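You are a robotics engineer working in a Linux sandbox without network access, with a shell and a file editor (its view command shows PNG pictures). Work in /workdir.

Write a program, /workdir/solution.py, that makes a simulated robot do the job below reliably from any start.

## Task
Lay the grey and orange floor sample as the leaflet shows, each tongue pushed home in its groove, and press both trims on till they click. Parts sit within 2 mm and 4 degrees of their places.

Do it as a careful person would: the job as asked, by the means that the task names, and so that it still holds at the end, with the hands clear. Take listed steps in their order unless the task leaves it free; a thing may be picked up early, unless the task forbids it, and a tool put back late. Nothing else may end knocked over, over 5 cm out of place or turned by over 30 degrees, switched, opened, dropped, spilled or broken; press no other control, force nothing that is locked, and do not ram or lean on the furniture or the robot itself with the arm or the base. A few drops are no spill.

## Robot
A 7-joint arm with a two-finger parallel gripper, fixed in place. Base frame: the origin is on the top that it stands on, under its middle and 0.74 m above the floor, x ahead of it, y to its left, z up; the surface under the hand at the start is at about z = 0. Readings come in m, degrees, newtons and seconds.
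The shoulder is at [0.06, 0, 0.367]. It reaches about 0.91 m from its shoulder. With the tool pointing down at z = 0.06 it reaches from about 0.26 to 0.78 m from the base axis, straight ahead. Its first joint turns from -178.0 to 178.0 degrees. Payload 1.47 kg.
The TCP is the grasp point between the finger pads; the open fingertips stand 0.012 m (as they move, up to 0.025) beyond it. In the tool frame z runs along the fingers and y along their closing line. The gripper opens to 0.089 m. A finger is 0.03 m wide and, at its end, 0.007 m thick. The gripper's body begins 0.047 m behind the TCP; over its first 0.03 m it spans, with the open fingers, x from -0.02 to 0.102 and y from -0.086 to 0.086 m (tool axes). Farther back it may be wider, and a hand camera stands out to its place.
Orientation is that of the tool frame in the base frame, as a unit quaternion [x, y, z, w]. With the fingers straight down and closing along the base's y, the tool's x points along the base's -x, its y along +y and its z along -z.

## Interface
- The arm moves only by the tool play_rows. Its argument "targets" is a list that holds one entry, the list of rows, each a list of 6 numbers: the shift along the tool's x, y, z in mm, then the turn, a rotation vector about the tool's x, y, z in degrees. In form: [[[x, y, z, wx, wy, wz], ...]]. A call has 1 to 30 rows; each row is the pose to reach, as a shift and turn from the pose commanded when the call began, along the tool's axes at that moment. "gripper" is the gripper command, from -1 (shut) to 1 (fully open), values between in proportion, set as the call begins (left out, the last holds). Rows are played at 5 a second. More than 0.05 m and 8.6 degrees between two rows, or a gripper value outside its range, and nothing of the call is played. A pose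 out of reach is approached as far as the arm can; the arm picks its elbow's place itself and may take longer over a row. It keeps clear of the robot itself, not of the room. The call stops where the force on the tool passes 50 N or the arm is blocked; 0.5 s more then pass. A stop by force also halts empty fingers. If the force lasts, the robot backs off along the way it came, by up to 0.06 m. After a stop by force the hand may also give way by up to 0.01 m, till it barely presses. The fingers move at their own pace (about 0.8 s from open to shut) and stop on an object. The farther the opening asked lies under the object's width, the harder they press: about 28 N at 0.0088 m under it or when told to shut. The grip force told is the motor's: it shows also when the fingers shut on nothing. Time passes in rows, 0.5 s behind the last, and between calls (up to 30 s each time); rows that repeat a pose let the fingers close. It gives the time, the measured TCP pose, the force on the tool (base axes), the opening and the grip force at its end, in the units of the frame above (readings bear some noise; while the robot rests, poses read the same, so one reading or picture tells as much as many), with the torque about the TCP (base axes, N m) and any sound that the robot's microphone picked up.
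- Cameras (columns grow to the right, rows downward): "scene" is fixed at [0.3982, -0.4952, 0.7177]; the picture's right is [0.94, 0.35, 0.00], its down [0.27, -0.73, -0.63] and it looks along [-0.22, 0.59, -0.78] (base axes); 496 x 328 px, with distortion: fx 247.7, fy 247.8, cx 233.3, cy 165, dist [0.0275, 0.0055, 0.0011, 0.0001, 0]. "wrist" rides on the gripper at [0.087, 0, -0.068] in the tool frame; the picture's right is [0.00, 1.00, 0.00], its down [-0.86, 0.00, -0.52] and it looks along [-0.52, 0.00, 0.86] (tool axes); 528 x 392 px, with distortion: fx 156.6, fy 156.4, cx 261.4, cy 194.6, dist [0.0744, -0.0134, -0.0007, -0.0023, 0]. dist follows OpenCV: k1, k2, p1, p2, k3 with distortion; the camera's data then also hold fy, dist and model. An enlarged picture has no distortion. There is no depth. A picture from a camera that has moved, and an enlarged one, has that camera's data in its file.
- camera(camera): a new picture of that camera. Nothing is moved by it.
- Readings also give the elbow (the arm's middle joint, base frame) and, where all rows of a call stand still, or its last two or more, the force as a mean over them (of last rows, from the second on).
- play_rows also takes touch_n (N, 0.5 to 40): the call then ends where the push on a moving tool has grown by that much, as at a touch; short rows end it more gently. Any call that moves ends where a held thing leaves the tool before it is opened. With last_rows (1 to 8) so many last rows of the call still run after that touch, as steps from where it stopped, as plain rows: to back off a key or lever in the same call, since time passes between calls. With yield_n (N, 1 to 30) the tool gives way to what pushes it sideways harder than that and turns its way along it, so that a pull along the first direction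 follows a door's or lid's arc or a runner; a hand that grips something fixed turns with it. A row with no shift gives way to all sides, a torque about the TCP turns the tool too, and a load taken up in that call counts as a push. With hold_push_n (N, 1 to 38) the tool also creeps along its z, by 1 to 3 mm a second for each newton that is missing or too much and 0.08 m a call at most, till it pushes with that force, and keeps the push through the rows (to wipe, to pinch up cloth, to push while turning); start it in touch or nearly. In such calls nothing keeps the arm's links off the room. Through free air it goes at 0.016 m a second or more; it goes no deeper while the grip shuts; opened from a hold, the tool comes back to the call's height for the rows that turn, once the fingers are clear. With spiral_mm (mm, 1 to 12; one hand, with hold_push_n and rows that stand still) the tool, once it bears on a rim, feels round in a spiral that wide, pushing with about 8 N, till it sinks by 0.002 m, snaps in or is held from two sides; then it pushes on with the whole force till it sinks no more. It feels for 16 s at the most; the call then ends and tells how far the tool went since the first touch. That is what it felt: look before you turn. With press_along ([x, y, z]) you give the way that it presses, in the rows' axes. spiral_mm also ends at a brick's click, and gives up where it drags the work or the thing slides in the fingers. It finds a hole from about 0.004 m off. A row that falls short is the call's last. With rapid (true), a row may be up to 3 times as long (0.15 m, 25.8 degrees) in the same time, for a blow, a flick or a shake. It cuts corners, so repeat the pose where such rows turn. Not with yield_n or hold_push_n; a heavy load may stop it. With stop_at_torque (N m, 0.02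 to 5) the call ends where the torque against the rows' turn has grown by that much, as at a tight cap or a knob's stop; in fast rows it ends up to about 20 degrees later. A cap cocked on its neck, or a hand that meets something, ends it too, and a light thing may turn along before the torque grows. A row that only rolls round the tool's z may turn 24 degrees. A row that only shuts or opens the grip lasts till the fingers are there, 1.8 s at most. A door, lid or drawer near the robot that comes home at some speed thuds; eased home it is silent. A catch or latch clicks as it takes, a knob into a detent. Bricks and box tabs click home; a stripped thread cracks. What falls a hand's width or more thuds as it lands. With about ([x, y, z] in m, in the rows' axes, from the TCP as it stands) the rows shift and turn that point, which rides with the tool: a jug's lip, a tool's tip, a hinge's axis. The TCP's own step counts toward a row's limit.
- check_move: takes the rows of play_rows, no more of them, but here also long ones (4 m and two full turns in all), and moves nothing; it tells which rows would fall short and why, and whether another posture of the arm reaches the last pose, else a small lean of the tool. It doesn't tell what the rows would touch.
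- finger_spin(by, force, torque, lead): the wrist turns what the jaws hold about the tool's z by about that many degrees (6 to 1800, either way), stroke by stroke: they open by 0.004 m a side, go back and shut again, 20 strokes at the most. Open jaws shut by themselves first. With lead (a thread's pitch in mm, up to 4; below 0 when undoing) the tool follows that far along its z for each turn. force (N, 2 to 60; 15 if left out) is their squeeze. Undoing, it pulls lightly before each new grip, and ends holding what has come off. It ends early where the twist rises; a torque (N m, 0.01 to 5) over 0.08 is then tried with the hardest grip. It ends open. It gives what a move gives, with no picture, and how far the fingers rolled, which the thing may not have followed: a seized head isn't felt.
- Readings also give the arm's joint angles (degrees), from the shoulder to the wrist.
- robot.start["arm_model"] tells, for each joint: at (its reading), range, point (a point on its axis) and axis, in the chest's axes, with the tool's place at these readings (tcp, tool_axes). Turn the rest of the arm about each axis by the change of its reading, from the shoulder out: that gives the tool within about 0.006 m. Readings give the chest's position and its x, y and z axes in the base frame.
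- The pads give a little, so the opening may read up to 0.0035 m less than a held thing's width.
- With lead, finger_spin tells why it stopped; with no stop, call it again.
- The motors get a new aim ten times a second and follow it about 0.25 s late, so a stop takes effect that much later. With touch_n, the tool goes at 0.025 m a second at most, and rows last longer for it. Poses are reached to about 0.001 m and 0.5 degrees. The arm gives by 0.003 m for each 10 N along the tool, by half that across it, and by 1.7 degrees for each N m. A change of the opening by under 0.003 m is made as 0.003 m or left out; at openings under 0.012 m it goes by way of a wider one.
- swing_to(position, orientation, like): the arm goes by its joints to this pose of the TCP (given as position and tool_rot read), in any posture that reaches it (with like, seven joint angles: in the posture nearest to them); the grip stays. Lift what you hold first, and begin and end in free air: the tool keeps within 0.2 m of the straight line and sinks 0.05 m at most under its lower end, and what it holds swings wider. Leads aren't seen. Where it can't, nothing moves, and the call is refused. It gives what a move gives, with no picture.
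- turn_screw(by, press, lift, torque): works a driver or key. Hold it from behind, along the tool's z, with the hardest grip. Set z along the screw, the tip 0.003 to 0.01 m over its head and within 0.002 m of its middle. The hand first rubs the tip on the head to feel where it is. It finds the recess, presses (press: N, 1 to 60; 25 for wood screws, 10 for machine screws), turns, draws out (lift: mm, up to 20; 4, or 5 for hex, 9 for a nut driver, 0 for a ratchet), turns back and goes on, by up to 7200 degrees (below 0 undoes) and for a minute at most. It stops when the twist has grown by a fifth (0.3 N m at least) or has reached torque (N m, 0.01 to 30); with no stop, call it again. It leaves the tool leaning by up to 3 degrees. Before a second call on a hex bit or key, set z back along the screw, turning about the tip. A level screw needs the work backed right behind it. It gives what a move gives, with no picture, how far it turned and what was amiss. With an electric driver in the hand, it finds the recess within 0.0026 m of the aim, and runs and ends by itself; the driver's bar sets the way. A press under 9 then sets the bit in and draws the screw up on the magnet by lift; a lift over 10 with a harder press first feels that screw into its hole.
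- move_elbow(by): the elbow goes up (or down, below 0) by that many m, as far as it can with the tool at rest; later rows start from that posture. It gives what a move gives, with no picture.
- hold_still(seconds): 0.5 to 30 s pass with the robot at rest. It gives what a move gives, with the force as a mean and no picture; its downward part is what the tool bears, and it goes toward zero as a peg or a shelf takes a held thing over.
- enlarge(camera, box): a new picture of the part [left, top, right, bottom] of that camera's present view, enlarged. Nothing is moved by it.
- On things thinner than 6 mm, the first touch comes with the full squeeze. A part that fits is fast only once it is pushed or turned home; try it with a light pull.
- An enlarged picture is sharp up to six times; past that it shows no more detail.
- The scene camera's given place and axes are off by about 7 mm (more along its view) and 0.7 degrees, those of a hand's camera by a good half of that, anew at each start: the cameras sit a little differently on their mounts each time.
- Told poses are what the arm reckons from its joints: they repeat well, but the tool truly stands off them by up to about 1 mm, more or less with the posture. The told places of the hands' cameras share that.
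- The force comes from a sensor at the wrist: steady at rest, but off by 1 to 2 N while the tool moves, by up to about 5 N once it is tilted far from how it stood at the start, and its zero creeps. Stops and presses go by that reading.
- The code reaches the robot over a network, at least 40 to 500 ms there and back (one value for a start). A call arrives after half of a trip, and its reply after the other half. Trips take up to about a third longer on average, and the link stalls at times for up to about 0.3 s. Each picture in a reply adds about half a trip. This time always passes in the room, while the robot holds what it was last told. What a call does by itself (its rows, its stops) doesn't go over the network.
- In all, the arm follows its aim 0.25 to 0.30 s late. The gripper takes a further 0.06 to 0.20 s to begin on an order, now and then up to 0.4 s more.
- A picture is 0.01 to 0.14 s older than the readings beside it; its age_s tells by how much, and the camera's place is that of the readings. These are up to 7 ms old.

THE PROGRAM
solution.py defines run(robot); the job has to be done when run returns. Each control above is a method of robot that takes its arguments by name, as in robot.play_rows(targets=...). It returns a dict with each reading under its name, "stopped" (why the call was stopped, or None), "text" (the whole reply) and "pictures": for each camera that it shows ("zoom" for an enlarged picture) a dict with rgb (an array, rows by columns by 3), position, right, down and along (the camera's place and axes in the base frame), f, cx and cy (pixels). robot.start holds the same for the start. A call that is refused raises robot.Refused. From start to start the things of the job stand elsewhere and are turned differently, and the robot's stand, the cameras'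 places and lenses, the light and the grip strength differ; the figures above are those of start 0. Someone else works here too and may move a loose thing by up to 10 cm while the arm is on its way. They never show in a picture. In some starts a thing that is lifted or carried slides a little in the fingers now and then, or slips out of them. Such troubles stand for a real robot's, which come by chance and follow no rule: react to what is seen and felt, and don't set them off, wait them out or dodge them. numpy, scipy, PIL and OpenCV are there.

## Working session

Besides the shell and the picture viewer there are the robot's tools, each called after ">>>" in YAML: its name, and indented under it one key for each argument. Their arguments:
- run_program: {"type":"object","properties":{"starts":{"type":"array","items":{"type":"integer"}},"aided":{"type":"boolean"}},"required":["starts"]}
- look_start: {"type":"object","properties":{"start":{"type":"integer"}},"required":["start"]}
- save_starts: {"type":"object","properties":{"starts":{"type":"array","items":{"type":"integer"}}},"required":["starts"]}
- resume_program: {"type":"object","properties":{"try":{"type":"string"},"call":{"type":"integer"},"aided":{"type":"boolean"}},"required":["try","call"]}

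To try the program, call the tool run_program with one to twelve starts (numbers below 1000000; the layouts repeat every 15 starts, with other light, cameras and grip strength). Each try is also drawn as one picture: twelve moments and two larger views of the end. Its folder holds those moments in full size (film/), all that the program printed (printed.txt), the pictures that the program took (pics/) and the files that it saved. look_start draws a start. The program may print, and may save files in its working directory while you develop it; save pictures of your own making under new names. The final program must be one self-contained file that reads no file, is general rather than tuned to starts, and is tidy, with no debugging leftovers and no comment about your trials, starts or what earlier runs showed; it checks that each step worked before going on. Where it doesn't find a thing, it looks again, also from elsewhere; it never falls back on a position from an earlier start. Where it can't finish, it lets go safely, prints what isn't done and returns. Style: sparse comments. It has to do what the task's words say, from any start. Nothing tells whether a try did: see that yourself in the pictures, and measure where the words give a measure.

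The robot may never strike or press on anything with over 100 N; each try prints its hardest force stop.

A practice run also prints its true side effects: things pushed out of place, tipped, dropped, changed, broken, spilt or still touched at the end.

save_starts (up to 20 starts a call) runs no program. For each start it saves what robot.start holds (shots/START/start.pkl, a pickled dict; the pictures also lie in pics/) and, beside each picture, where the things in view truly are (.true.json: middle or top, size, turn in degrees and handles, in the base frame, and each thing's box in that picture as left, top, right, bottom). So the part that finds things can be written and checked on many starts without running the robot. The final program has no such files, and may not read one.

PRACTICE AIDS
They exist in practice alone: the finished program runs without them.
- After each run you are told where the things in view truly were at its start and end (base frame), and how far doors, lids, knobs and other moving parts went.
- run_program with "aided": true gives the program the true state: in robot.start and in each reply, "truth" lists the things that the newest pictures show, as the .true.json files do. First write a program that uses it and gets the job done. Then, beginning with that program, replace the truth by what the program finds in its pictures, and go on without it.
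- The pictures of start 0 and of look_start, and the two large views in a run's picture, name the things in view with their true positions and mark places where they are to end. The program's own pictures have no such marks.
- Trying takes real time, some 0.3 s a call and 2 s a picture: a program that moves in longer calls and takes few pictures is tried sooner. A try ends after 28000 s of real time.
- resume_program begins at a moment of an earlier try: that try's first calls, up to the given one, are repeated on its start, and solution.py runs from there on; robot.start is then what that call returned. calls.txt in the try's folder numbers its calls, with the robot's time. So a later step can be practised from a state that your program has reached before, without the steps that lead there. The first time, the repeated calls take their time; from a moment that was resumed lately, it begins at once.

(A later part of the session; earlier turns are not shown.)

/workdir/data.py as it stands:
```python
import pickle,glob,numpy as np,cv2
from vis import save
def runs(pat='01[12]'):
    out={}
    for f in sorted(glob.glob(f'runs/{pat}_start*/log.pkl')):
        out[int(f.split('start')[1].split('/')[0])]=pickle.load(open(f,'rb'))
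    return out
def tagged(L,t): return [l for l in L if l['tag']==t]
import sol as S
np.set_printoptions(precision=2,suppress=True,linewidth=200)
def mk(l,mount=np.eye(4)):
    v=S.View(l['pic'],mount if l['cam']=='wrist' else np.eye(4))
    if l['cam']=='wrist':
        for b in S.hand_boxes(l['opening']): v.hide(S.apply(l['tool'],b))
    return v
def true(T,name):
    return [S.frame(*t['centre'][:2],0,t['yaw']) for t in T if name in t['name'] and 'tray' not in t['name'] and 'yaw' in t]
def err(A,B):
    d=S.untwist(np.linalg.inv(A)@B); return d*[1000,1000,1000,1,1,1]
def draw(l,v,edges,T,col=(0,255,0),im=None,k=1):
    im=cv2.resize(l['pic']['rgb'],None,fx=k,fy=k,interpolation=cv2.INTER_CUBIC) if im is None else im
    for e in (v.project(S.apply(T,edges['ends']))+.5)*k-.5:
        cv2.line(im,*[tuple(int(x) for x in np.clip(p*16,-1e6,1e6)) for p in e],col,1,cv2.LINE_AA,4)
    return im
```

>>> run_program:
  starts: [93,94,95,96,97,98,99,100,101,102,103,104]
  aided: false

```text
start 93: the program ran to its end; ended at 853 s after 622 calls; force stops 0; side effects: none; picture: runs/034_start93/film.png
truly, at the start (base frame, m): sample board middle [0.549, 0.031, 0.017], turned 40.0 degrees; orange floor block middle [0.714, 0.203, 0.011], turned 45.0 degrees; orange floor block middle [0.787, 0.271, 0.011], turned 135.0 degrees; grey floor block middle [0.313, -0.225, 0.011], turned 46.0 degrees; grey floor block middle [0.383, -0.153, 0.011], turned 46.0 degrees; orange floor block middle [0.651, 0.271, 0.011], turned -45.0 degrees; orange floor block middle [0.648, 0.397, 0.011], turned 175.0 degrees; grey floor block middle [0.249, -0.163, 0.011], turned 136.0 degrees; grey floor block middle [0.317, -0.089, 0.011], turned 46.0 degrees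; orange floor block middle [0.585, 0.337, 0.011], turned -45.0 degrees; long edge trim middle [0.234, -0.076, 0.011], turned 46.0 degrees; short edge trim middle [0.197, -0.039, 0.011], turned 136.0 degrees; trim tray middle [0.284, -0.124, 0.006], turned 46.0 degrees; floor sample leaflet middle [0.29, 0.29, 0.133], turned 45.0 degrees
truly, at the end (base frame, m): sample board middle [0.549, 0.031, 0.017], turned 40.0 degrees; orange floor block middle [0.525, 0.033, 0.027], turned 40.0 degrees; orange floor block middle [0.449, 0.04, 0.027], turned 40.0 degrees; grey floor block middle [0.518, -0.043, 0.027], turned 40.0 degrees; grey floor block middle [0.559, -0.009, 0.027], turned 40.0 degrees; orange floor block middle [0.566, 0.067, 0.027], turned 40.0 degrees; orange floor block middle [0.491, 0.075, 0.027], turned 40.0 degrees; grey floor block middle [0.532, 0.109, 0.027], turned 40.0 degrees; grey floor block middle [0.483, -0.002, 0.027], turned 40.0 degrees; orange floor block middle [0.601, 0.026, 0.027], turned 40.0 degrees; long edge trim middle [0.587, -0.04, 0.027], turned 39.0 degrees; short edge trim middle [0.592, 0.101, 0.027], turned 40.0 degrees; trim tray middle [0.284, -0.124, 0.006], turned 46.0 degrees; floor sample leaflet middle [0.29, 0.29, 0.133], turned 45.0 degrees; block tray middle [0.686, 0.304, 0.006], turned 45.0 degrees
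laying the grey block: the part is no longer where it was
The floor sample is laid and both trims have clicked on.

start 94: the program ran to its end; ended at 911 s after 645 calls; force stops 0; side effects: none; picture: runs/034_start94/film.png
truly, at the start (base frame, m): sample board middle [0.388, -0.278, 0.017], turned -105.0 degrees; orange floor block middle [0.152, -0.239, 0.011], turned 180.0 degrees; orange floor block middle [0.02, -0.436, 0.011], turned 171.0 degrees; grey floor block middle [0.735, -0.23, 0.011], turned 180.0 degrees; grey floor block middle [0.635, -0.23, 0.011], turned 180.0 degrees; orange floor block middle [0.148, -0.332, 0.011], turned 90.0 degrees; orange floor block middle [0.052, -0.332, 0.011], turned 180.0 degrees; grey floor block middle [0.718, -0.311, 0.011], turned 175.0 degrees; grey floor block middle [0.634, -0.323, 0.011], turned 180.0 degrees; orange floor block middle [0.148, -0.425, 0.011], turned 90.0 degrees; long edge trim middle [0.682, -0.391, 0.011], turned 180.0 degrees; short edge trim middle [0.682, -0.443, 0.011], turned -90.0 degrees; block tray middle [0.1, -0.33, 0.006], turned 180.0 degrees; floor sample leaflet middle [0.367, -0.603, 0.133], turned -180.0 degrees
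truly, at the end (base frame, m): sample board middle [0.388, -0.278, 0.017], turned -105.0 degrees; orange floor block middle [0.475, -0.228, 0.027], turned -105.0 degrees; orange floor block middle [0.342, -0.304, 0.027], turned -105.0 degrees; grey floor block middle [0.423, -0.214, 0.027], turned -105.0 degrees; grey floor block middle [0.356, -0.252, 0.027], turned -105.0 degrees; orange floor block middle [0.409, -0.266, 0.027], turned -105.0 degrees; orange floor block middle [0.461, -0.28, 0.027], turned -105.0 degrees; grey floor block middle [0.446, -0.332, 0.027], turned -105.0 degrees; grey floor block middle [0.37, -0.199, 0.027], turned -105.0 degrees; orange floor block middle [0.394, -0.318, 0.027], turned -105.0 degrees; long edge trim middle [0.315, -0.243, 0.027], turned 75.0 degrees; short edge trim middle [0.393, -0.361, 0.027], turned -105.0 degrees; floor sample leaflet middle [0.367, -0.603, 0.133], turned -180.0 degrees; block tray middle [0.1, -0.33, 0.006], turned 180.0 degrees; trim tray middle [0.683, -0.321, 0.006], turned 180.0 degrees
The floor sample is laid and both trims have clicked on.

start 95: the program ran to its end; ended at 791 s after 613 calls; force stops 0; side effects: none; picture: runs/034_start95/film.png
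truly, at the start (base frame, m): sample board middle [0.387, -0.3, 0.017], turned 179.0 degrees; orange floor block middle [0.152, -0.189, 0.011], turned 180.0 degrees; orange floor block middle [0.042, -0.253, 0.011], turned 7.0 degrees; grey floor block middle [0.732, -0.189, 0.011], turned 180.0 degrees; grey floor block middle [0.632, -0.189, 0.011], turned 180.0 degrees; orange floor block middle [0.148, -0.282, 0.011], turned 90.0 degrees; orange floor block middle [0.027, -0.338, 0.011], turned 115.0 degrees; grey floor block middle [0.749, -0.281, 0.011], turned -144.0 degrees; grey floor block middle [0.632, -0.282, 0.011], turned 180.0 degrees; orange floor block middle [0.148, -0.375, 0.011], turned 90.0 degrees; long edge trim middle [0.68, -0.35, 0.011], turned 180.0 degrees; short edge trim middle [0.68, -0.402, 0.011], turned -90.0 degrees; trim tray middle [0.68, -0.28, 0.006], turned 180.0 degrees
truly, at the end (base frame, m): sample board middle [0.387, -0.3, 0.017], turned 179.0 degrees; orange floor block middle [0.457, -0.372, 0.027], turned 179.0 degrees; orange floor block middle [0.403, -0.372, 0.027], turned 180.0 degrees; grey floor block middle [0.458, -0.318, 0.027], turned 179.0 degrees; grey floor block middle [0.404, -0.263, 0.027], turned 179.0 degrees; orange floor block middle [0.404, -0.317, 0.027], turned 179.0 degrees; orange floor block middle [0.349, -0.317, 0.027], turned 179.0 degrees; grey floor block middle [0.349, -0.371, 0.027], turned 179.0 degrees; grey floor block middle [0.458, -0.264, 0.027], turned 179.0 degrees; orange floor block middle [0.35, -0.263, 0.027], turned 179.0 degrees; long edge trim middle [0.402, -0.222, 0.027], turned 179.0 degrees; short edge trim middle [0.308, -0.327, 0.027], turned 180.0 degrees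; floor sample leaflet middle [0.374, -0.55, 0.133], turned 180.0 degrees; block tray middle [0.1, -0.28, 0.006], turned 180.0 degrees; trim tray middle [0.68, -0.28, 0.006], turned 180.0 degrees
laying the long trim: the part is no longer where it was
The floor sample is laid and both trims have clicked on.

start 96: the program ran to its end; ended at 905 s after 663 calls; force stops 0; side effects: none; picture: runs/034_start96/film.png
truly, at the start (base frame, m): sample board middle [0.371, -0.345, 0.017], turned -175.0 degrees; orange floor block middle [0.152, -0.239, 0.011], turned 180.0 degrees; orange floor block middle [0.052, -0.235, 0.011], turned -90.0 degrees; grey floor block middle [0.732, -0.239, 0.011], turned 180.0 degrees; grey floor block middle [0.632, -0.239, 0.011], turned 180.0 degrees; orange floor block middle [0.148, -0.332, 0.011], turned 90.0 degrees; orange floor block middle [0.067, -0.364, 0.011], turned 102.0 degrees; grey floor block middle [0.714, -0.322, 0.011], turned -54.0 degrees; grey floor block middle [0.632, -0.332, 0.011], turned 180.0 degrees; orange floor block middle [0.148, -0.425, 0.011], turned 90.0 degrees; long edge trim middle [0.68, -0.4, 0.011], turned 180.0 degrees; short edge trim middle [0.68, -0.452, 0.011], turned -90.0 degrees; trim tray middle [0.68, -0.33, 0.006], turned 180.0 degrees
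truly, at the end (base frame, m): sample board middle [0.371, -0.345, 0.017], turned -175.0 degrees; orange floor block middle [0.394, -0.414, 0.027], turned -175.0 degrees; orange floor block middle [0.448, -0.41, 0.027], turned -175.0 degrees; grey floor block middle [0.444, -0.356, 0.027], turned -175.0 degrees; grey floor block middle [0.385, -0.306, 0.027], turned -175.0 degrees; orange floor block middle [0.336, -0.365, 0.027], turned -175.0 degrees; orange floor block middle [0.39, -0.36, 0.027], turned -175.0 degrees; grey floor block middle [0.34, -0.419, 0.027], turned -175.0 degrees; grey floor block middle [0.439, -0.302, 0.027], turned -175.0 degrees; orange floor block middle [0.331, -0.311, 0.027], turned -175.0 degrees; long edge trim middle [0.38, -0.265, 0.027], turned -175.0 degrees; short edge trim middle [0.295, -0.378, 0.027], turned -175.0 degrees; floor sample leaflet middle [0.39, -0.6, 0.133], turned 180.0 degrees; block tray middle [0.1, -0.33, 0.006], turned 180.0 degrees; trim tray middle [0.68, -0.33, 0.006], turned 180.0 degrees
laying the orange block: stopped in row 5: the held thing left the tool; the commanded pose is now the measured one
The floor sample is laid and both trims have clicked on.

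start 97: the program ran to its end; ended at 966 s after 726 calls; force stops 0; side effects: none; picture: runs/034_start97/film.png
truly, at the start (base frame, m): sample board middle [0.382, -0.248, 0.017], turned 4.0 degrees; orange floor block middle [0.152, -0.189, 0.011], turned 180.0 degrees; orange floor block middle [0.052, -0.185, 0.011], turned -90.0 degrees; grey floor block middle [0.732, -0.189, 0.011], turned 180.0 degrees; grey floor block middle [0.632, -0.189, 0.011], turned 180.0 degrees; orange floor block middle [0.148, -0.282, 0.011], turned 90.0 degrees; orange floor block middle [0.016, -0.35, 0.011], turned 130.0 degrees; grey floor block middle [0.732, -0.278, 0.011], turned -90.0 degrees; grey floor block middle [0.632, -0.282, 0.011], turned 180.0 degrees; orange floor block middle [0.148, -0.375, 0.011], turned 90.0 degrees; long edge trim middle [0.68, -0.35, 0.011], turned -180.0 degrees; short edge trim middle [0.68, -0.402, 0.011], turned -90.0 degrees; teal t-shirt middle [-0.039, -0.569, 0.035], its own corners (two of the hem, then the upper outer ends) [[-0.099, -0.593, 0.001], [-0.048, -0.546, 0.001], [0.067, -0.58, 0.001], [-0.014, -0.608, 0.001]], the middle of its top edge [-0.023, -0.59, 0.077], 17% lying open; block tray middle [0.1, -0.28, 0.006], turned 180.0 degrees; floor sample leaflet middle [0.367, -0.555, 0.133], turned -180.0 degrees
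truly, at the end (base frame, m): sample board middle [0.382, -0.248, 0.017], turned 4.0 degrees; orange floor block middle [0.361, -0.178, 0.027], turned 4.0 degrees; orange floor block middle [0.307, -0.182, 0.027], turned 4.0 degrees; grey floor block middle [0.31, -0.236, 0.027], turned 4.0 degrees; grey floor block middle [0.368, -0.286, 0.027], turned 4.0 degrees; orange floor block middle [0.364, -0.232, 0.027], turned 4.0 degrees; orange floor block middle [0.418, -0.229, 0.027], turned 4.0 degrees; grey floor block middle [0.415, -0.175, 0.027], turned 4.0 degrees; grey floor block middle [0.314, -0.29, 0.027], turned 4.0 degrees; orange floor block middle [0.421, -0.283, 0.027], turned 4.0 degrees; long edge trim middle [0.372, -0.328, 0.027], turned -176.0 degrees; short edge trim middle [0.459, -0.216, 0.027], turned -176.0 degrees; floor sample leaflet middle [0.367, -0.555, 0.133], turned -180.0 degrees; block tray middle [0.1, -0.28, 0.006], turned 180.0 degrees; trim tray middle [0.68, -0.28, 0.006], turned -180.0 degrees
laying the orange block: stopped in row 6: the held thing left the tool; the commanded pose is now the measured one
laying the orange block: stopped in row 6: the held thing left the tool; the commanded pose is now the measured one
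The floor sample is laid and both trims have clicked on.

start 98: the program ran to its end; ended at 832 s after 629 calls; force stops 0; side effects: none; picture: runs/034_start98/film.png
truly, at the start (base frame, m): sample board middle [0.339, -0.245, 0.017], turned 168.0 degrees; orange floor block middle [0.102, -0.189, 0.011], turned 180.0 degrees; orange floor block middle [0.002, -0.185, 0.011], turned -90.0 degrees; grey floor block middle [0.689, -0.18, 0.011], turned 178.0 degrees; grey floor block middle [0.589, -0.177, 0.011], turned 178.0 degrees; orange floor block middle [0.098, -0.282, 0.011], turned 90.0 degrees; orange floor block middle [0.01, -0.349, 0.011], turned 167.0 degrees; grey floor block middle [0.662, -0.261, 0.011], turned -169.0 degrees; grey floor block middle [0.586, -0.27, 0.011], turned 178.0 degrees; orange floor block middle [0.098, -0.375, 0.011], turned 90.0 degrees; long edge trim middle [0.632, -0.34, 0.011], turned 178.0 degrees; short edge trim middle [0.63, -0.392, 0.011], turned -92.0 degrees; trim tray middle [0.634, -0.27, 0.006], turned 178.0 degrees; floor sample leaflet middle [0.34, -0.55, 0.133], turned 180.0 degrees
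truly, at the end (base frame, m): sample board middle [0.339, -0.245, 0.017], turned 168.0 degrees; orange floor block middle [0.394, -0.33, 0.027], turned 168.0 degrees; orange floor block middle [0.341, -0.318, 0.027], turned 168.0 degrees; grey floor block middle [0.405, -0.277, 0.027], turned 168.0 degrees; grey floor block middle [0.364, -0.213, 0.027], turned 168.0 degrees; orange floor block middle [0.352, -0.265, 0.027], turned 168.0 degrees; orange floor block middle [0.299, -0.254, 0.027], turned 168.0 degrees; grey floor block middle [0.288, -0.307, 0.027], turned 168.0 degrees; grey floor block middle [0.417, -0.224, 0.027], turned 168.0 degrees; orange floor block middle [0.311, -0.201, 0.027], turned 168.0 degrees; long edge trim middle [0.371, -0.171, 0.027], turned 168.0 degrees; short edge trim middle [0.257, -0.255, 0.027], turned 168.0 degrees; floor sample leaflet middle [0.34, -0.55, 0.133], turned 180.0 degrees; block tray middle [0.05, -0.28, 0.006], turned 180.0 degrees; trim tray middle [0.634, -0.27, 0.006], turned 178.0 degrees
The floor sample is laid and both trims have clicked on.

start 99: the program ran to its end; ended at 953 s after 598 calls; force stops 0; side effects: none; picture: runs/034_start99/film.png
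truly, at the start (base frame, m): sample board middle [0.391, -0.338, 0.017], turned -82.0 degrees; orange floor block middle [0.152, -0.239, 0.011], turned 180.0 degrees; orange floor block middle [0.052, -0.235, 0.011], turned -90.0 degrees; grey floor block middle [0.732, -0.239, 0.011], turned 180.0 degrees; grey floor block middle [0.632, -0.239, 0.011], turned 180.0 degrees; orange floor block middle [0.148, -0.332, 0.011], turned 90.0 degrees; orange floor block middle [0.016, -0.343, 0.011], turned -20.0 degrees; grey floor block middle [0.773, -0.318, 0.011], turned 0.0 degrees; grey floor block middle [0.632, -0.332, 0.011], turned 180.0 degrees; orange floor block middle [0.148, -0.425, 0.011], turned 90.0 degrees; long edge trim middle [0.68, -0.4, 0.011], turned 180.0 degrees; short edge trim middle [0.68, -0.452, 0.011], turned -90.0 degrees; floor sample leaflet middle [0.39, -0.6, 0.133], turned 180.0 degrees; block tray middle [0.1, -0.33, 0.006], turned 180.0 degrees; teal t-shirt middle [-0.039, -0.619, 0.035], its own corners (two of the hem, then the upper outer ends) [[-0.099, -0.643, 0.001], [-0.048, -0.596, 0.001], [0.067, -0.63, 0.001], [-0.015, -0.658, 0.001]], the middle of its top edge [-0.023, -0.64, 0.077], 17% lying open
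truly, at the end (base frame, m): sample board middle [0.391, -0.339, 0.017], turned -82.0 degrees; orange floor block middle [0.459, -0.312, 0.027], turned -82.0 degrees; orange floor block middle [0.452, -0.258, 0.027], turned -82.0 degrees; grey floor block middle [0.398, -0.266, 0.027], turned -82.0 degrees; grey floor block middle [0.352, -0.327, 0.027], turned -82.0 degrees; orange floor block middle [0.406, -0.319, 0.027], turned -82.0 degrees; orange floor block middle [0.413, -0.373, 0.027], turned -82.0 degrees; grey floor block middle [0.467, -0.366, 0.027], turned -82.0 degrees; grey floor block middle [0.345, -0.273, 0.027], turned -82.0 degrees; orange floor block middle [0.36, -0.38, 0.027], turned -82.0 degrees; long edge trim middle [0.311, -0.334, 0.027], turned 98.0 degrees; short edge trim middle [0.429, -0.413, 0.027], turned -82.0 degrees; floor sample leaflet middle [0.39, -0.6, 0.133], turned 180.0 degrees; block tray middle [0.1, -0.33, 0.006], turned 180.0 degrees; trim tray middle [0.68, -0.33, 0.006], turned 180.0 degrees
The floor sample is laid and both trims have clicked on.

start 100: the program ran to its end; ended at 871 s after 677 calls; force stops 0; side effects: none; picture: runs/034_start100/film.png
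truly, at the start (base frame, m): sample board middle [0.308, -0.178, 0.017], turned -53.0 degrees; orange floor block middle [0.064, -0.274, 0.011], turned -135.0 degrees; orange floor block middle [-0.009, -0.342, 0.011], turned -45.0 degrees; grey floor block middle [0.474, 0.137, 0.011], turned -135.0 degrees; grey floor block middle [0.403, 0.066, 0.011], turned -135.0 degrees; orange floor block middle [0.127, -0.342, 0.011], turned 135.0 degrees; orange floor block middle [0.057, -0.454, 0.011], turned -177.0 degrees; grey floor block middle [0.537, 0.073, 0.011], turned -45.0 degrees; grey floor block middle [0.469, 0.0, 0.011], turned -135.0 degrees; orange floor block middle [0.193, -0.408, 0.011], turned 135.0 degrees; long edge trim middle [0.552, -0.014, 0.011], turned -135.0 degrees; short edge trim middle [0.588, -0.051, 0.011], turned -45.0 degrees; floor sample leaflet middle [0.492, -0.359, 0.133], turned -135.0 degrees; block tray middle [0.092, -0.375, 0.006], turned -135.0 degrees; teal t-shirt middle [0.198, -0.677, 0.035], its own corners (two of the hem, then the upper outer ends) [[0.173, -0.737, 0.001], [0.176, -0.668, 0.001], [0.281, -0.61, 0.001], [0.243, -0.687, 0.001]], the middle of its top edge [0.225, -0.681, 0.077], 17% lying open
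truly, at the end (base frame, m): sample board middle [0.309, -0.178, 0.017], turned -53.0 degrees; orange floor block middle [0.322, -0.078, 0.027], turned -53.0 degrees; orange floor block middle [0.312, -0.154, 0.027], turned -53.0 degrees; grey floor block middle [0.269, -0.187, 0.027], turned -53.0 degrees; grey floor block middle [0.387, -0.164, 0.027], turned -53.0 degrees; orange floor block middle [0.355, -0.121, 0.027], turned -53.0 degrees; orange floor block middle [0.302, -0.23, 0.027], turned -53.0 degrees; grey floor block middle [0.236, -0.144, 0.027], turned -53.0 degrees; grey floor block middle [0.279, -0.111, 0.027], turned -53.0 degrees; orange floor block middle [0.345, -0.197, 0.027], turned -53.0 degrees; long edge trim middle [0.237, -0.213, 0.027], turned 127.0 degrees; short edge trim middle [0.378, -0.224, 0.027], turned -53.0 degrees; floor sample leaflet middle [0.492, -0.359, 0.133], turned -135.0 degrees; trim tray middle [0.502, 0.036, 0.006], turned -135.0 degrees; block tray middle [0.092, -0.375, 0.006], turned -135.0 degrees
laying the orange block: the part is no longer where it was
laying the orange block: the part is not home
The floor sample is laid and both trims have clicked on.

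start 101: the program ran to its end; ended at 853 s after 603 calls; force stops 0; side effects: none; picture: runs/034_start101/film.png
truly, at the start (base frame, m): sample board middle [0.383, -0.349, 0.017], turned -173.0 degrees; orange floor block middle [0.152, -0.239, 0.011], turned 180.0 degrees; orange floor block middle [0.061, -0.426, 0.011], turned -132.0 degrees; grey floor block middle [0.732, -0.239, 0.011], turned 180.0 degrees; grey floor block middle [0.632, -0.239, 0.011], turned 180.0 degrees; orange floor block middle [0.148, -0.332, 0.011], turned 90.0 degrees; orange floor block middle [0.052, -0.332, 0.011], turned 180.0 degrees; grey floor block middle [0.732, -0.328, 0.011], turned -90.0 degrees; grey floor block middle [0.632, -0.332, 0.011], turned 180.0 degrees; orange floor block middle [0.148, -0.425, 0.011], turned 90.0 degrees; long edge trim middle [0.68, -0.4, 0.011], turned 180.0 degrees; short edge trim middle [0.68, -0.452, 0.011], turned -90.0 degrees
truly, at the end (base frame, m): sample board middle [0.383, -0.349, 0.017], turned -173.0 degrees; orange floor block middle [0.462, -0.411, 0.027], turned -173.0 degrees; orange floor block middle [0.348, -0.37, 0.027], turned -173.0 degrees; grey floor block middle [0.456, -0.357, 0.027], turned -173.0 degrees; grey floor block middle [0.396, -0.31, 0.027], turned -173.0 degrees; orange floor block middle [0.402, -0.364, 0.027], turned -173.0 degrees; orange floor block middle [0.408, -0.417, 0.027], turned -173.0 degrees; grey floor block middle [0.354, -0.424, 0.027], turned -173.0 degrees; grey floor block middle [0.449, -0.304, 0.027], turned -173.0 degrees; orange floor block middle [0.342, -0.316, 0.027], turned -173.0 degrees; long edge trim middle [0.389, -0.269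, 0.027], turned -173.0 degrees; short edge trim middle [0.308, -0.385, 0.027], turned -173.0 degrees; floor sample leaflet middle [0.356, -0.6, 0.133], turned 179.0 degrees; block tray middle [0.1, -0.33, 0.006], turned 180.0 degrees; trim tray middle [0.68, -0.33, 0.006], turned 180.0 degrees
The floor sample is laid and both trims have clicked on.

start 102: the program ran to its end; ended at 928 s after 665 calls; force stops 0; side effects: none; picture: runs/034_start102/film.png
truly, at the start (base frame, m): sample board middle [0.324, 0.279, 0.017], turned -94.0 degrees; orange floor block middle [0.239, 0.052, 0.011], turned -90.0 degrees; orange floor block middle [0.282, -0.065, 0.011], turned 5.0 degrees; grey floor block middle [0.239, 0.632, 0.011], turned -90.0 degrees; grey floor block middle [0.239, 0.532, 0.011], turned -90.0 degrees; orange floor block middle [0.332, 0.048, 0.011], turned 180.0 degrees; orange floor block middle [0.371, -0.042, 0.011], turned -25.0 degrees; grey floor block middle [0.328, 0.632, 0.011], turned 0.0 degrees; grey floor block middle [0.332, 0.532, 0.011], turned -90.0 degrees; orange floor block middle [0.425, 0.048, 0.011], turned 180.0 degrees; long edge trim middle [0.4, 0.58, 0.011], turned -90.0 degrees; short edge trim middle [0.452, 0.58, 0.011], turned 0.0 degrees; block tray middle [0.33, 0.0, 0.006], turned -90.0 degrees; floor sample leaflet middle [0.6, 0.29, 0.133], turned -90.0 degrees
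truly, at the end (base frame, m): sample board middle [0.324, 0.279, 0.017], turned -94.0 degrees; orange floor block middle [0.4, 0.346, 0.027], turned -94.0 degrees; orange floor block middle [0.396, 0.292, 0.027], turned -94.0 degrees; grey floor block middle [0.346, 0.349, 0.027], turned -94.0 degrees; grey floor block middle [0.289, 0.299, 0.027], turned -94.0 degrees; orange floor block middle [0.342, 0.295, 0.027], turned -94.0 degrees; orange floor block middle [0.339, 0.241, 0.027], turned -94.0 degrees; grey floor block middle [0.393, 0.238, 0.027], turned -94.0 degrees; grey floor block middle [0.292, 0.353, 0.027], turned -94.0 degrees; orange floor block middle [0.285, 0.245, 0.027], turned -94.0 degrees; long edge trim middle [0.247, 0.299, 0.027], turned -94.0 degrees; short edge trim middle [0.346, 0.199, 0.027], turned -94.0 degrees; floor sample leaflet middle [0.6, 0.29, 0.133], turned -90.0 degrees; block tray middle [0.33, 0.0, 0.006], turned -90.0 degrees; trim tray middle [0.33, 0.58, 0.006], turned -90.0 degrees
laying the orange block: stopped in row 2: the held thing left the tool; the commanded pose is now the measured one
laying the grey block: stopped in row 6: the held thing left the tool; the commanded pose is now the measured one
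The floor sample is laid and both trims have clicked on.

start 103: the program ran to its end; ended at 1819 s after 1030 calls; force stops 0; side effects: none; picture: runs/034_start103/film.png
truly, at the start (base frame, m): sample board middle [0.379, -0.295, 0.017], turned 178.0 degrees; orange floor block middle [0.152, -0.189, 0.011], turned 180.0 degrees; orange floor block middle [0.052, -0.185, 0.011], turned -90.0 degrees; grey floor block middle [0.732, -0.189, 0.011], turned 180.0 degrees; grey floor block middle [0.632, -0.189, 0.011], turned 180.0 degrees; orange floor block middle [0.148, -0.282, 0.011], turned 90.0 degrees; orange floor block middle [0.055, -0.37, 0.011], turned -109.0 degrees; grey floor block middle [0.732, -0.278, 0.011], turned -90.0 degrees; grey floor block middle [0.632, -0.282, 0.011], turned 180.0 degrees; orange floor block middle [0.148, -0.375, 0.011], turned 90.0 degrees; long edge trim middle [0.68, -0.35, 0.011], turned 180.0 degrees; short edge trim middle [0.68, -0.402, 0.011], turned -90.0 degrees; trim tray middle [0.68, -0.28, 0.006], turned 180.0 degrees
truly, at the end (base frame, m): sample board middle [0.379, -0.295, 0.017], turned 178.0 degrees; orange floor block middle [0.344, -0.256, 0.027], turned 178.0 degrees; orange floor block middle [0.447, -0.368, 0.027], turned 178.0 degrees; grey floor block middle [0.45, -0.314, 0.027], turned 178.0 degrees; grey floor block middle [0.398, -0.258, 0.027], turned 178.0 degrees; orange floor block middle [0.393, -0.366, 0.027], turned 178.0 degrees; orange floor block middle [0.396, -0.312, 0.027], turned 178.0 degrees; grey floor block middle [0.339, -0.364, 0.027], turned 178.0 degrees; grey floor block middle [0.452, -0.26, 0.027], turned 178.0 degrees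; orange floor block middle [0.342, -0.31, 0.027], turned 178.0 degrees; long edge trim middle [0.68, -0.35, 0.011], turned 180.0 degrees; short edge trim middle [0.275, -0.3, 0.032], turned -26.0 degrees
laying the orange block: stopped in row 5: the held thing left the tool; the commanded pose is now the measured one
laying the orange block: a finger came down on something
laying the grey block: the part does not go down on the board
laying the short trim: stopped in row 6: the held thing left the tool; the commanded pose is now the measured one
laying the short trim: none is to be seen
laying the short trim: none is to be seen
laying the short trim: none is to be seen
laying the short trim: none is to be seen
laying the short trim: none is to be seen
laying the short trim: none is to be seen
laying the short trim: none is to be seen
laying the short trim: none is to be seen
Stopped: laying the short trim failed 9 times. Not done: short trim, long trim.

start 104: the program ran to its end; ended at 2395 s after 1387 calls; force stops 0; side effects: none; picture: runs/034_start104/film.png
truly, at the start (base frame, m): sample board middle [0.327, -0.251, 0.017], turned 88.0 degrees; orange floor block middle [0.102, -0.239, 0.011], turned 180.0 degrees; orange floor block middle [0.002, -0.235, 0.011], turned -90.0 degrees; grey floor block middle [0.687, -0.226, 0.011], turned 179.0 degrees; grey floor block middle [0.587, -0.225, 0.011], turned 179.0 degrees; orange floor block middle [0.098, -0.332, 0.011], turned 90.0 degrees; orange floor block middle [0.01, -0.445, 0.011], turned 60.0 degrees; grey floor block middle [0.7, -0.304, 0.011], turned 12.0 degrees; grey floor block middle [0.585, -0.318, 0.011], turned 179.0 degrees; orange floor block middle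 [0.098, -0.425, 0.011], turned 90.0 degrees; long edge trim middle [0.633, -0.386, 0.011], turned 179.0 degrees; short edge trim middle [0.632, -0.438, 0.011], turned -91.0 degrees; block tray middle [0.05, -0.33, 0.006], turned 180.0 degrees; teal t-shirt middle [-0.089, -0.619, 0.035], its own corners (two of the hem, then the upper outer ends) [[-0.149, -0.643, 0.001], [-0.098, -0.596, 0.001], [0.017, -0.63, 0.001], [-0.064, -0.658, 0.001]], the middle of its top edge [-0.073, -0.64, 0.077], 17% lying open; floor sample leaflet middle [0.34, -0.6, 0.133], turned -180.0 degrees
truly, at the end (base frame, m): sample board middle [0.327, -0.251, 0.017], turned 88.0 degrees; orange floor block middle [0.254, -0.32, 0.027], turned 88.0 degrees; orange floor block middle [0.002, -0.235, 0.011], turned -90.0 degrees; grey floor block middle [0.687, -0.226, 0.011], turned 179.0 degrees; grey floor block middle [0.308, -0.321, 0.027], turned 88.0 degrees; orange floor block middle [0.256, -0.266, 0.027], turned 88.0 degrees; orange floor block middle [0.01, -0.445, 0.011], turned 60.0 degrees; grey floor block middle [0.7, -0.304, 0.011], turned 12.0 degrees; grey floor block middle [0.257, -0.211, 0.027], turned 88.0 degrees; orange floor block middle [0.31, -0.267, 0.027], turned 88.0 degrees; long edge trim middle [0.633, -0.386, 0.011], turned 179.0 degrees; short edge trim middle [0.632, -0.438, 0.011], turned -91.0 degrees; trim tray middle [0.634, -0.316, 0.006], turned 179.0 degrees
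truly, parts that move: polisher switch turns from -24 (shut) to 24 (open) degrees: -24 at the start, -24 to -24 on the way, -24 at the end
laying the orange block: none is to be seen
laying the orange block: none is to be seen
laying the orange block: none is to be seen
laying the orange block: none is to be seen
laying the orange block: none is to be seen
laying the orange block: none is to be seen
laying the orange block: none is to be seen
laying the orange block: none is to be seen
laying the orange block: none is to be seen
Stopped: laying the orange block failed 9 times. Not done: orange block, grey block, grey block, orange block, short trim, long trim.
```

View /workdir/runs/034_start103/film.png

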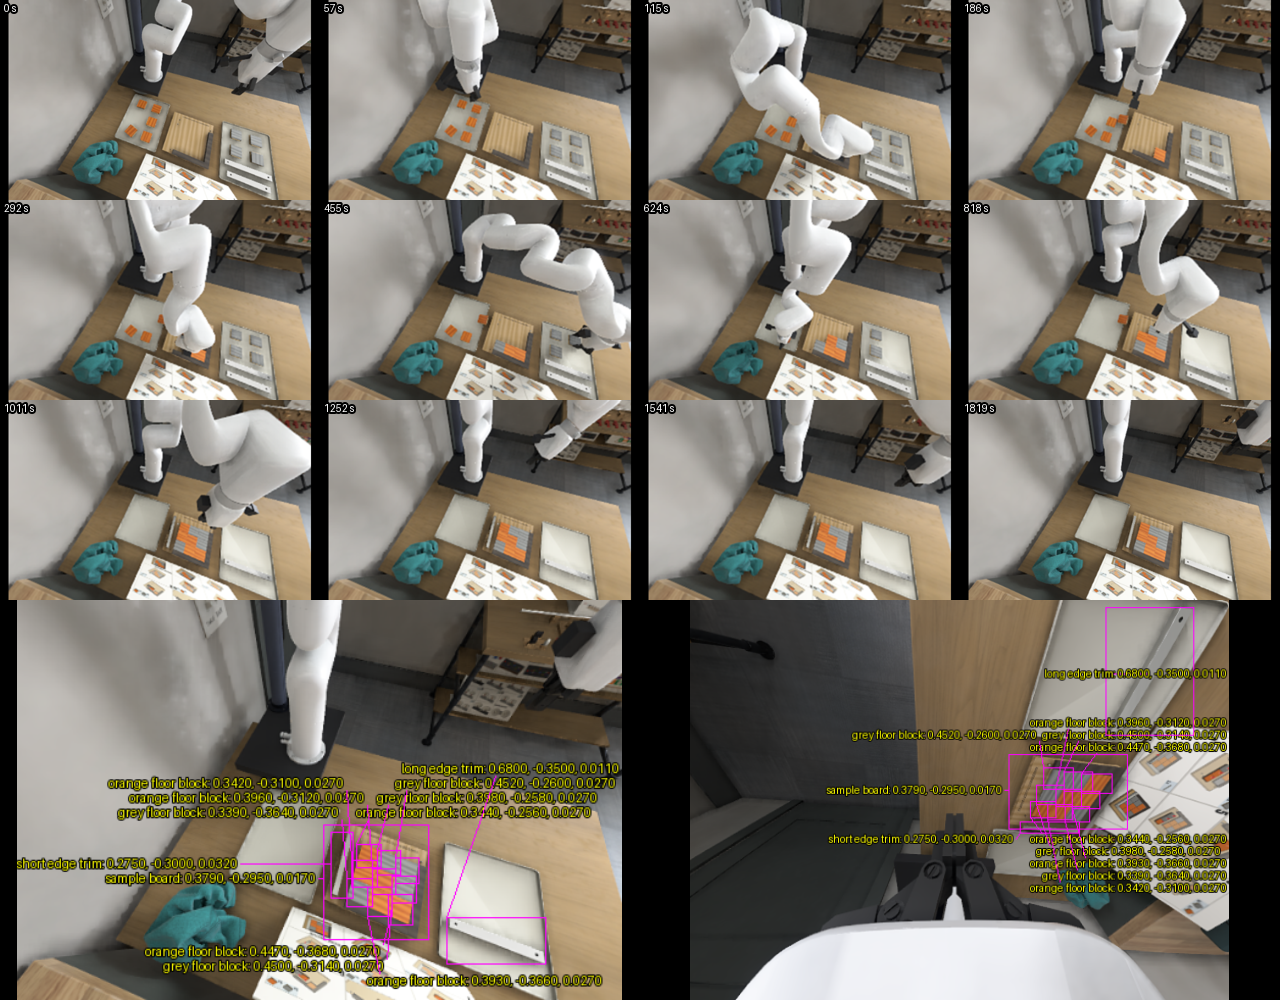

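View /workdir/runs/034_start104/film.png

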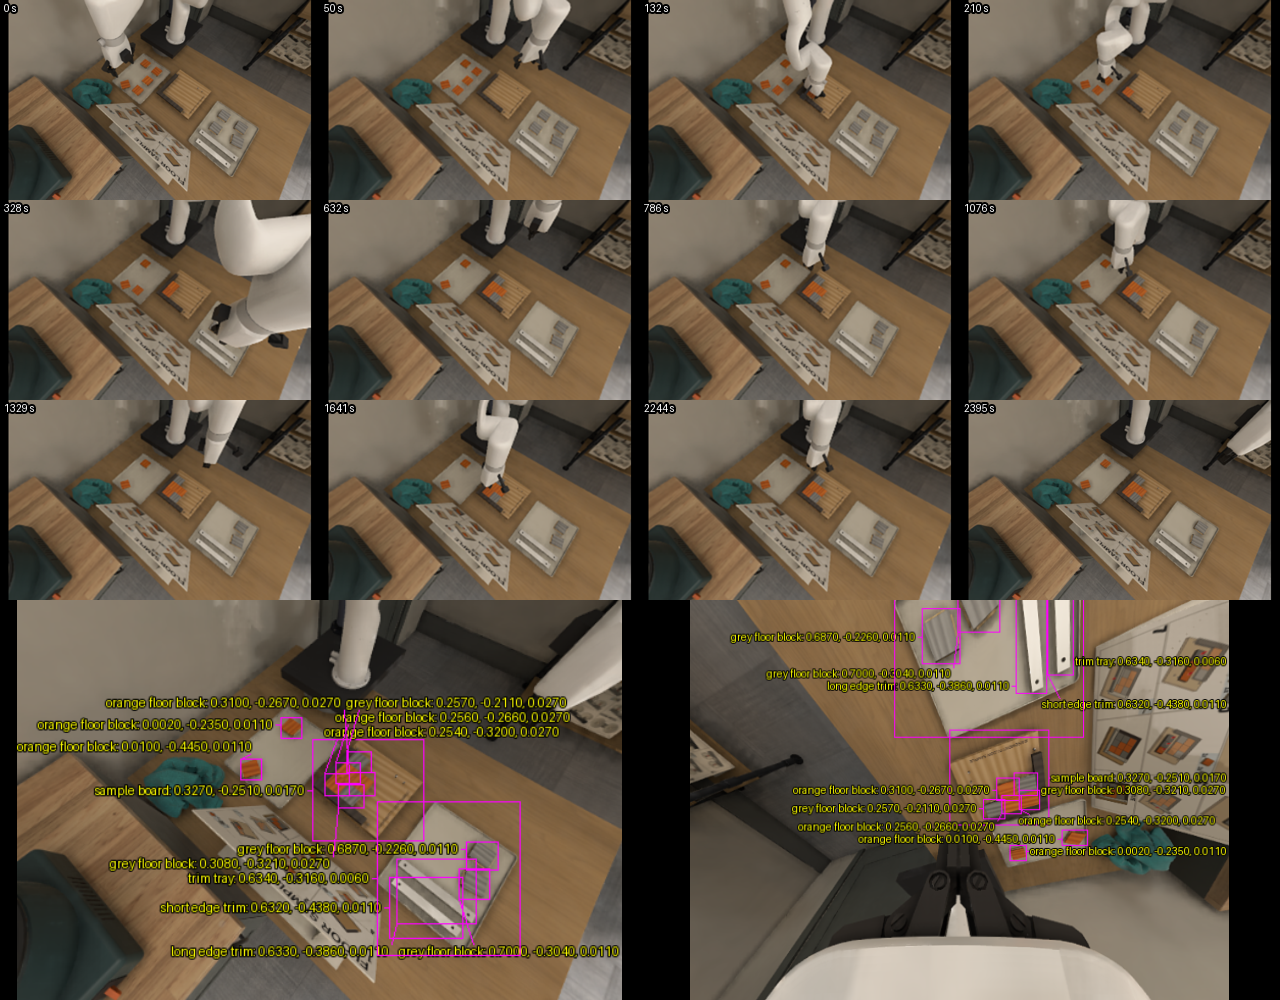

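```bash
cd /workdir && cat sh.py; echo ----; cat t32.py; echo ----; cat mkres.py; echo ----; cat dev.py; echo; cat ed.py; ls runs/034_start104/pics | grep png | sort -n | tr '\n' ' ' | sed 's/_zoom.png//g'; cat runs/034_start104/pics/*_zoom.json | head -c 700
```

```text
from t10 import *
# show log pictures: sh.py run i j k
L=list(logs(sys.argv[1]))[0][1]
ims=[]
for i in map(int,sys.argv[2:]):
    l=L[i]; im=l['pic']['rgb'].copy(); v=mk(l,l['mount'])
    cv2.putText(im,'%d %s'%(i,l['tag']),(5,20),0,.6,(0,255,255),2); ims.append(im)
save(ims,'v/a.png',3 if len(ims)!=4 else 2)
----
from t10 import *
L=list(logs(sys.argv[1]))[0][1]
for i in map(int,sys.argv[2:]):
    l=L[i]; B=l['board']; place=S.steps()[len(l['laid'])][1]
    print(i,l['tag'],[ (np.round((np.linalg.inv(B)@Q-place)[:3,3]*1000,1),t) for k,Q,t in tparts(l['truth']) if np.linalg.norm((np.linalg.inv(B)@Q-place)[:2,3])<.03])
----
# build a solution.py that resumes the job at picture i of a run; prints the call number
import sys,pickle,numpy as np,subprocess
run,i=sys.argv[1],int(sys.argv[2]); n=int(sys.argv[3]) if len(sys.argv)>3 else 11
L=pickle.load(open(f'runs/{run}/log.pkl','rb')); l=L[i]
en=[c.split()[0] for c in open(f'runs/{run}/calls.txt') if c.split()[-1]=='enlarge']
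eye=np.linalg.inv(L[1]['tool'])
subprocess.run(['./build.sh','dev.py'])
import sol as S
A=lambda x:'np.array(%r)'%np.array(x).tolist()
s=open('solution.py').read()
s+=f'''
def _work(self):
    self.board,self.mount,self.wood,self.arm.leaflet={A(l['board'])},{A(l['mount'])},{A(l['wood'])},{A(l['leaflet'])}
    self.laid=steps()[:{len(l['laid'])}]; self.leads=[{A(l['pts'].mean(0))}]
    for kind, place in steps()[len(self.laid):{n}]:
        self.attempt(f"laying the {{NAMES[kind]}}", lambda: self.lay(kind, place), 9)
        self.laid.append((kind, place))
        self.arm.clicked, self.last_held = False, None
Job.work=_work
_r=run
def run(robot):
    st=robot.start
    st['pictures']={{c:robot.camera(camera=c)['pictures'][c] for c in('scene','wrist')}}
    _r(robot); _print('\\n'.join(t for t in TXT if 'nofollow' not in t))
'''
open('solution.py','w').write(s); print('call',int(en[i])-1)
----


# ======== development wrapper
import pickle, inspect as _i, time as _t
np.set_printoptions(precision=2,suppress=True,linewidth=200)
LOG=[]; TXT=[]; DROP=0; DROPS=6; DSEED=1; RL=[]
def say(*a): TXT.append(' '.join(str(x) for x in a))
_print=print
def print(*a):
    if not str(a[0]).startswith(('laying','while')): _print(*a)
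    say('!!',*a)
def mm(A,B): return untwist(inv(A)@B)*[1000,1000,1000,1,1,1]
def run(robot, _run=run):
    J={}
    en=robot.enlarge
    oi=Job.__init__
    def init(s,r): oi(s,r); J['j']=s
    Job.__init__=init
    ol=Job.look
    def look(s,points=None,camera='wrist'):
        pics={}
        class R:
            start=robot.start
            def enlarge(_,**k): r=en(**k); pics['r']=r; return r
        s.robot=R()
        try: v=ol(s,points,camera)
        finally: s.robot=robot
        tag=[f.function for f in _i.stack()[1:5] if not f.function.startswith(('look','<','w_'))][0]
        if _i.stack()[1].function=='look_at_board': tag+='.board'
        LOG.append(dict(tag=tag,pic=pics['r']['pictures']['zoom'],tool=s.arm.pose,opening=s.arm.opening,cam=camera,pts=points,mount=s.mount,board=s.board,load=s.arm.load,laid=list(s.laid),truth=pics['r'].get('truth'),wood=s.wood,leaflet=s.arm.leaflet))
        return v
    Job.look=look
    def hook(cls,name,fn):
        o=getattr(cls,name)
        def w_(s,*a,**k):
            pre=dict(board=getattr(s,'board',None),load=getattr(getattr(s,'arm',s),'load',None))
            r=o(s,*a,**k); fn(s,a,r,pre); return r
        setattr(cls,name,w_)
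    n=lambda:'#%d'%(len(LOG)-1)
    hook(Job,'survey',lambda s,a,r,p:say('survey',n(),s.board[:2,3]*1000,round(bearing(s.board[:,0]),1),'leaflet',apply(s.arm.leaflet,(0,.0965,0))[:2]*1000,round(bearing(s.arm.leaflet[:,0]),1)))
    hook(Job,'calibrate',lambda s,a,r,p:say('calib',n(),mm(np.eye(4),s.mount),s.board[:2,3]*1000,round(bearing(s.board[:,0]),2)))
    hook(Job,'track_board',lambda s,a,r,p:say('  board',n(),r,mm(p['board'],s.board)[[0,1,2,5]],round(seen_merit(a[0],board_edges(6,s.laid),s.board),2)))
    hook(Job,'scan',lambda s,a,r,p:say('  scan',n(),[(k[0]+'%.2f'%v) for v,k,T in s.stock]))
    hook(Job,'examine',lambda s,a,r,p:say(len(s.laid),'examine',n(),a[0],None if r is None else (r[:3,3]*1000,round(bearing(r[:,0])),float(round(np.degrees(np.arccos(min(1,r[2,2]))),1)))))
    hook(Job,'pick',lambda s,a,r,p:say('  pick',n(),polar(s.arm.pose),'op',round(s.arm.opening*1000,1),'shift',mm(a[1],s.source)[[0,1,2,5]],np.round(s.arm.reply['joint angles']),'' if r[1] is not None else 'STAGING'))
    hook(Job,'check_load',lambda s,a,r,p:say('  held',n(),mm(inv(p['load'][1]),inv(s.arm.load[1])),'op',round(s.arm.opening*1000,1)))
    hook(Job,'lower',lambda s,a,r,p:say('  lower',round(r*1000,1),bool(s.arm.reply['stopped']),np.array(s.arm.reply['wrist_force']),polar(s.arm.pose)[[1,3,5]]))
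    hook(Job,'inspect',lambda s,a,r,p:say('  inspect',n(),None if r is None else mm(a[1],r)[[0,1,2,5]]))
    def felt(s,a,r,p):
        c=[f.function for f in _i.stack()[2:6] if f.function not in('press','w_')][0]
        if r and ('was asked' not in s.reply['stopped'] or c not in('push_home','lower') or c=='push_home' and gap(s.pose,a[0])[0]>.004): say('    feel',c,round(gap(s.pose,a[0])[0]*1000,1),'z',round(s.pose[2,3]*1000,1),np.array(s.reply['wrist_force']),s.reply['stopped'][:90] if 'was asked' not in s.reply['stopped'] else '')
    hook(Arm,'feel',felt)
    hook(Arm,'press',lambda s,a,r,p:len(a)>1 and say('    push',round(r*1000,1),round(norm(s.reply['wrist_force'][:2]),1)))
    hook(Job,'drag',lambda s,a,r,p:say('  DRAG',a[1]*1000))
    hook(Arm,'unwind',lambda s,a,r,p:say('    unwind',np.round(s.joints)))
    def played(s,a,r,p):
        if s.reply.get('heard') or _i.stack()[2].function=='press_home' and r: say('    heard',s.reply.get('heard'),'z',round(s.pose[2,3]*1000,1),np.array(s.reply['wrist_force']))
    hook(Arm,'play',played)
    def rd(s,a,r,p):
        st=str(r.get('stopped') or '')
        RL.append(dict(pose=s.pose,joints=r['joint angles'],elbow=r['elbow'],clock=r['clock'],leaflet=s.leaflet,by=[f.function for f in _i.stack()[2:12] if not f.function.startswith(('w_','<'))]))
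        if 'leant' in r['text']: say('    STOP LEANT',[l for l in r['text'].split('\n') if 'leant' in l],r['elbow'])
        if norm(r['wrist_force'])>15 or st and 'was asked' not in st: say('    STOP',st[:110],np.array(r['wrist_force']),'z',round(s.pose[2,3]*1000),[f.function for f in _i.stack()[2:10] if not f.function.startswith(('w_','<'))][:5])
    hook(Arm,'read',rd)
    cm=robot.check_move
    def check(**k):
        r=cm(**k)
        if r.get('would fall short'): say('    nofollow',[f.function for f in _i.stack()[2:9] if not f.function.startswith(('w_','travel','can'))][0],r['text'].split('(',1)[1].split(':')[1][:45])
        return r
    robot.check_move=check
    if DROP:
        op=Arm.play; rg=np.random.default_rng(int(abs(robot.start['pictures']['wrist']['f'])*1e3)+DSEED); left=[DROPS]
        def w_(s,poses,opening=None,**k):
            if s.load and len(poses)>5 and not k and left[0] and 'bring' in [f.function for f in _i.stack()[1:7]] and rg.random()<DROP:
                left[0]-=1; i=int(rg.integers(1,len(poses)-1))
                r=op(s,poses[:i])
                if r: return r
                s.read(robot.play_rows(targets=s.rows(poses[i:i+2]),gripper=float((s.opening+.012)/.0889*2-1)))
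                s.read(robot.hold_still(seconds=.5)); op(s,[frame(z=.02)@s.pose]); op(s,[s.pose],0)
                say('   DROP',s.load[0],np.round((inv(J['j'].board)@s.pose@s.load[1])[:3,3]*1000)); return 'injected drop'
            return op(s,poses,opening,**k)
        Arm.play=w_
    t=_t.process_time()
    try: _run(robot)
    finally:
        _print('cpu',round(_t.process_time()-t)); pickle.dump(LOG,open('log.pkl','wb')); pickle.dump((robot.start['arm_model'],RL),open('reads.pkl','wb')); open('log.txt','w').write('\n'.join(TXT)+'\n')

def sub(p,a,b):
    s=open(p).read(); assert s.count(a)==1,(p,a,s.count(a)); open(p,'w').write(s.replace(a,b))
def between(p,a,b,new):
    s=open(p).read(); i=s.index(a); j=s.index(b,i) if b else len(s); open(p,'w').write(s[:i]+new+s[j:])
H,A,V,J='src/p0_head.py','src/p1_arm.py','src/p2_view.py','src/p3_job.py'
000_scene.png 000_wrist.png 003 004 010 011 016 021 026 031 036 040 047 052 058 066 071 073 080 090 091 127 128 133 139 144 145 151 161 162 195 196 200 205 210 214 219 220 225 236 237 268 269 274 281 286 290 291 297 308 309 336 337 342 343 348 358 359 388 389 393 396 400 406 411 415 418 422 426 430 433 437 441 446 449 453 457 461 465 469 475 481 486 491 495 498 501 504 508 511 514 518 522 528 532 536 540 544 548 552 558 561 565 569 575 580 584 588 592 596 600 603 608 612 616 621 627 631 635 640 643 646 650 654 657 661 665 668 672 677 681 686 694 701 711 715 718 722 726 730 735 740 744 748 751 755 759 763 767 771 776 779 783 787 791 795 799 803 807 810 819 825 854 858 863 869 875 880 884 888 892 896 900 904 908 912 916 920 925 929 933 937 941 945 949 953 957 962 967 971 975 979 984 990 994 998 1003 1006 1011 1015 1018 1021 1025 1029 1034 1037 1041 1045 1049 1053 1057 1063 1068 1071 1076 1080 1089 1094 1098 1102 1106 1110 1114 1118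 1123 1126 1129 1133 1137 1141 1145 1149 1154 1158 1162 1166 1170 1175 1180 1183 1186 1191 1196 1200 1203 1208 1211 1215 1219 1228 1233 1238 1243 1247 1251 1254 1258 1262 1266 1269 1273 1276 1280 1284 1288 1292 1296 1300 1305 1309 1314 1319 1323 1327 1331 1335 1338 1341 1345 1349 1352 1356 1361 1367 1371 1376 1380 1383 1387 1391 1395 1399 1403 1406 1410 1415 1420 1424 1428 1432 1435 1439 1444 1451 1457 {"position": [0.3978, -0.6475, 0.7166], "right": [0.7525, 0.6586, 0.0], "down": [0.6018, -0.6876, -0.4063], "along": [-0.2676, 0.3057, -0.9138], "f": 211.4, "cx": 243.2, "cy": 163.4, "age_s": 0.106}{"position": [-0.0034, -0.4631, 0.4073], "right": [0.0014, 1.0, 0.0009], "down": [0.8557, -0.0016, 0.5175], "along": [0.5175, 0.0001, -0.8557], "f": 168.6, "cx": 257.3, "cy": 194.6, "age_s": 0.135}{"position": [0.2248, -0.2788, 0.4086], "right": [-0.7178, 0.6962, -0.0011], "down": [0.595, 0.6143, 0.5184], "along": [0.3616, 0.3715, -0.8551], "f": 168.6, "cx": 257.3, "cy": 194.6, "age_s": 0.112}{"position": [0.2247, -0.2788, 0.4086], "right": [-0.7178, 0.6963, -0.0011], "down": [0.595, 0.6142, 0.518
```

```bash
cd /workdir && cat > shp.py <<'E'
import sys,cv2,numpy as np,glob
run=sys.argv[1]; ims=[]
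for n in sys.argv[2:]:
    im=cv2.imread(f'runs/{run}/pics/{int(n):03d}_zoom.png'); s=min(500/im.shape[1],400/im.shape[0])
    im=cv2.resize(im,None,fx=s,fy=s); c=np.zeros((400,500,3),np.uint8); c[:im.shape[0],:im.shape[1]]=im
    cv2.putText(c,n,(5,20),0,.6,(0,255,255),2); ims.append(c)
while len(ims)%3: ims.append(0*ims[0])
cv2.imwrite('v/a.png',np.vstack([np.hstack(ims[i:i+3]) for i in range(0,len(ims),3)]))
E
python shp.py 034_start104 10 11 71 73 393 396 400 406 411; cat runs/034_start104/pics/400_zoom.json; cat t10.py
```

```text
{"position": [0.2412, -0.3902, 0.223], "right": [-0.5065, -0.8623, 0.0063], "down": [-0.7372, 0.4368, 0.5156], "along": [-0.4474, 0.2566, -0.8568], "f": 479.6, "cx": 464.6, "cy": 435.2, "age_s": 0.12}from data import *
import sys
def tparts(T):
    out=[]
    for k,n in (('orange','orange floor'),('grey','grey floor'),('short','short edge'),('long','long edge')):
        for t in T or []:
            if n in t['name']: out.append((k,S.frame(*t['centre'][:2],t['centre'][2]+.007,t['yaw'])@(S.frame(.0015,-.0015) if k in('orange','grey') else S.frame(yaw=90*(k=='short'))),t['tilt']))
    return out
def logs(pat):
    for f in sorted(glob.glob(f'runs/{pat}/log.pkl')):
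        L=pickle.load(open(f,'rb'))
        if isinstance(L,list): yield f.split('/')[1],L
def crop(l,v,T,h=.045,n=120):
    t=np.linspace(-h,h,n); X=np.stack([*np.meshgrid(t,-t),np.zeros((n,n))],-1)
    uv=v.project(S.apply(T,X)).astype(np.float32)
    return cv2.remap(np.ascontiguousarray(l['pic']['rgb']),uv,None,cv2.INTER_CUBIC)
if __name__=='__main__':
    C=[]
    for name,L in logs('01[45]*'):
        sc=[(i,l) for i,l in enumerate(L) if l['tag']=='scan']
        for i,l in sc[:7]:
            v=mk(l,l['mount']); c=l['pts'].mean(0); PP=tparts(l['truth'])
            for z in (.018,.034) if np.linalg.norm((c-l['board'][:3,3])[:2])<.25 else (.018,):
                for val,T in S.find_parts(v,'grey',np.r_[c[:2],z],.22,l['wood']):
                    ok=any(k=='grey' and np.linalg.norm(T[:2,3]-Q[:2,3])<.012 for k,Q,_ in PP)
                    C.append((name,i,ok,val,T))
    pickle.dump(C,open('v/greyc.pkl','wb')); print(len(C),sum(c[2] for c in C))
```

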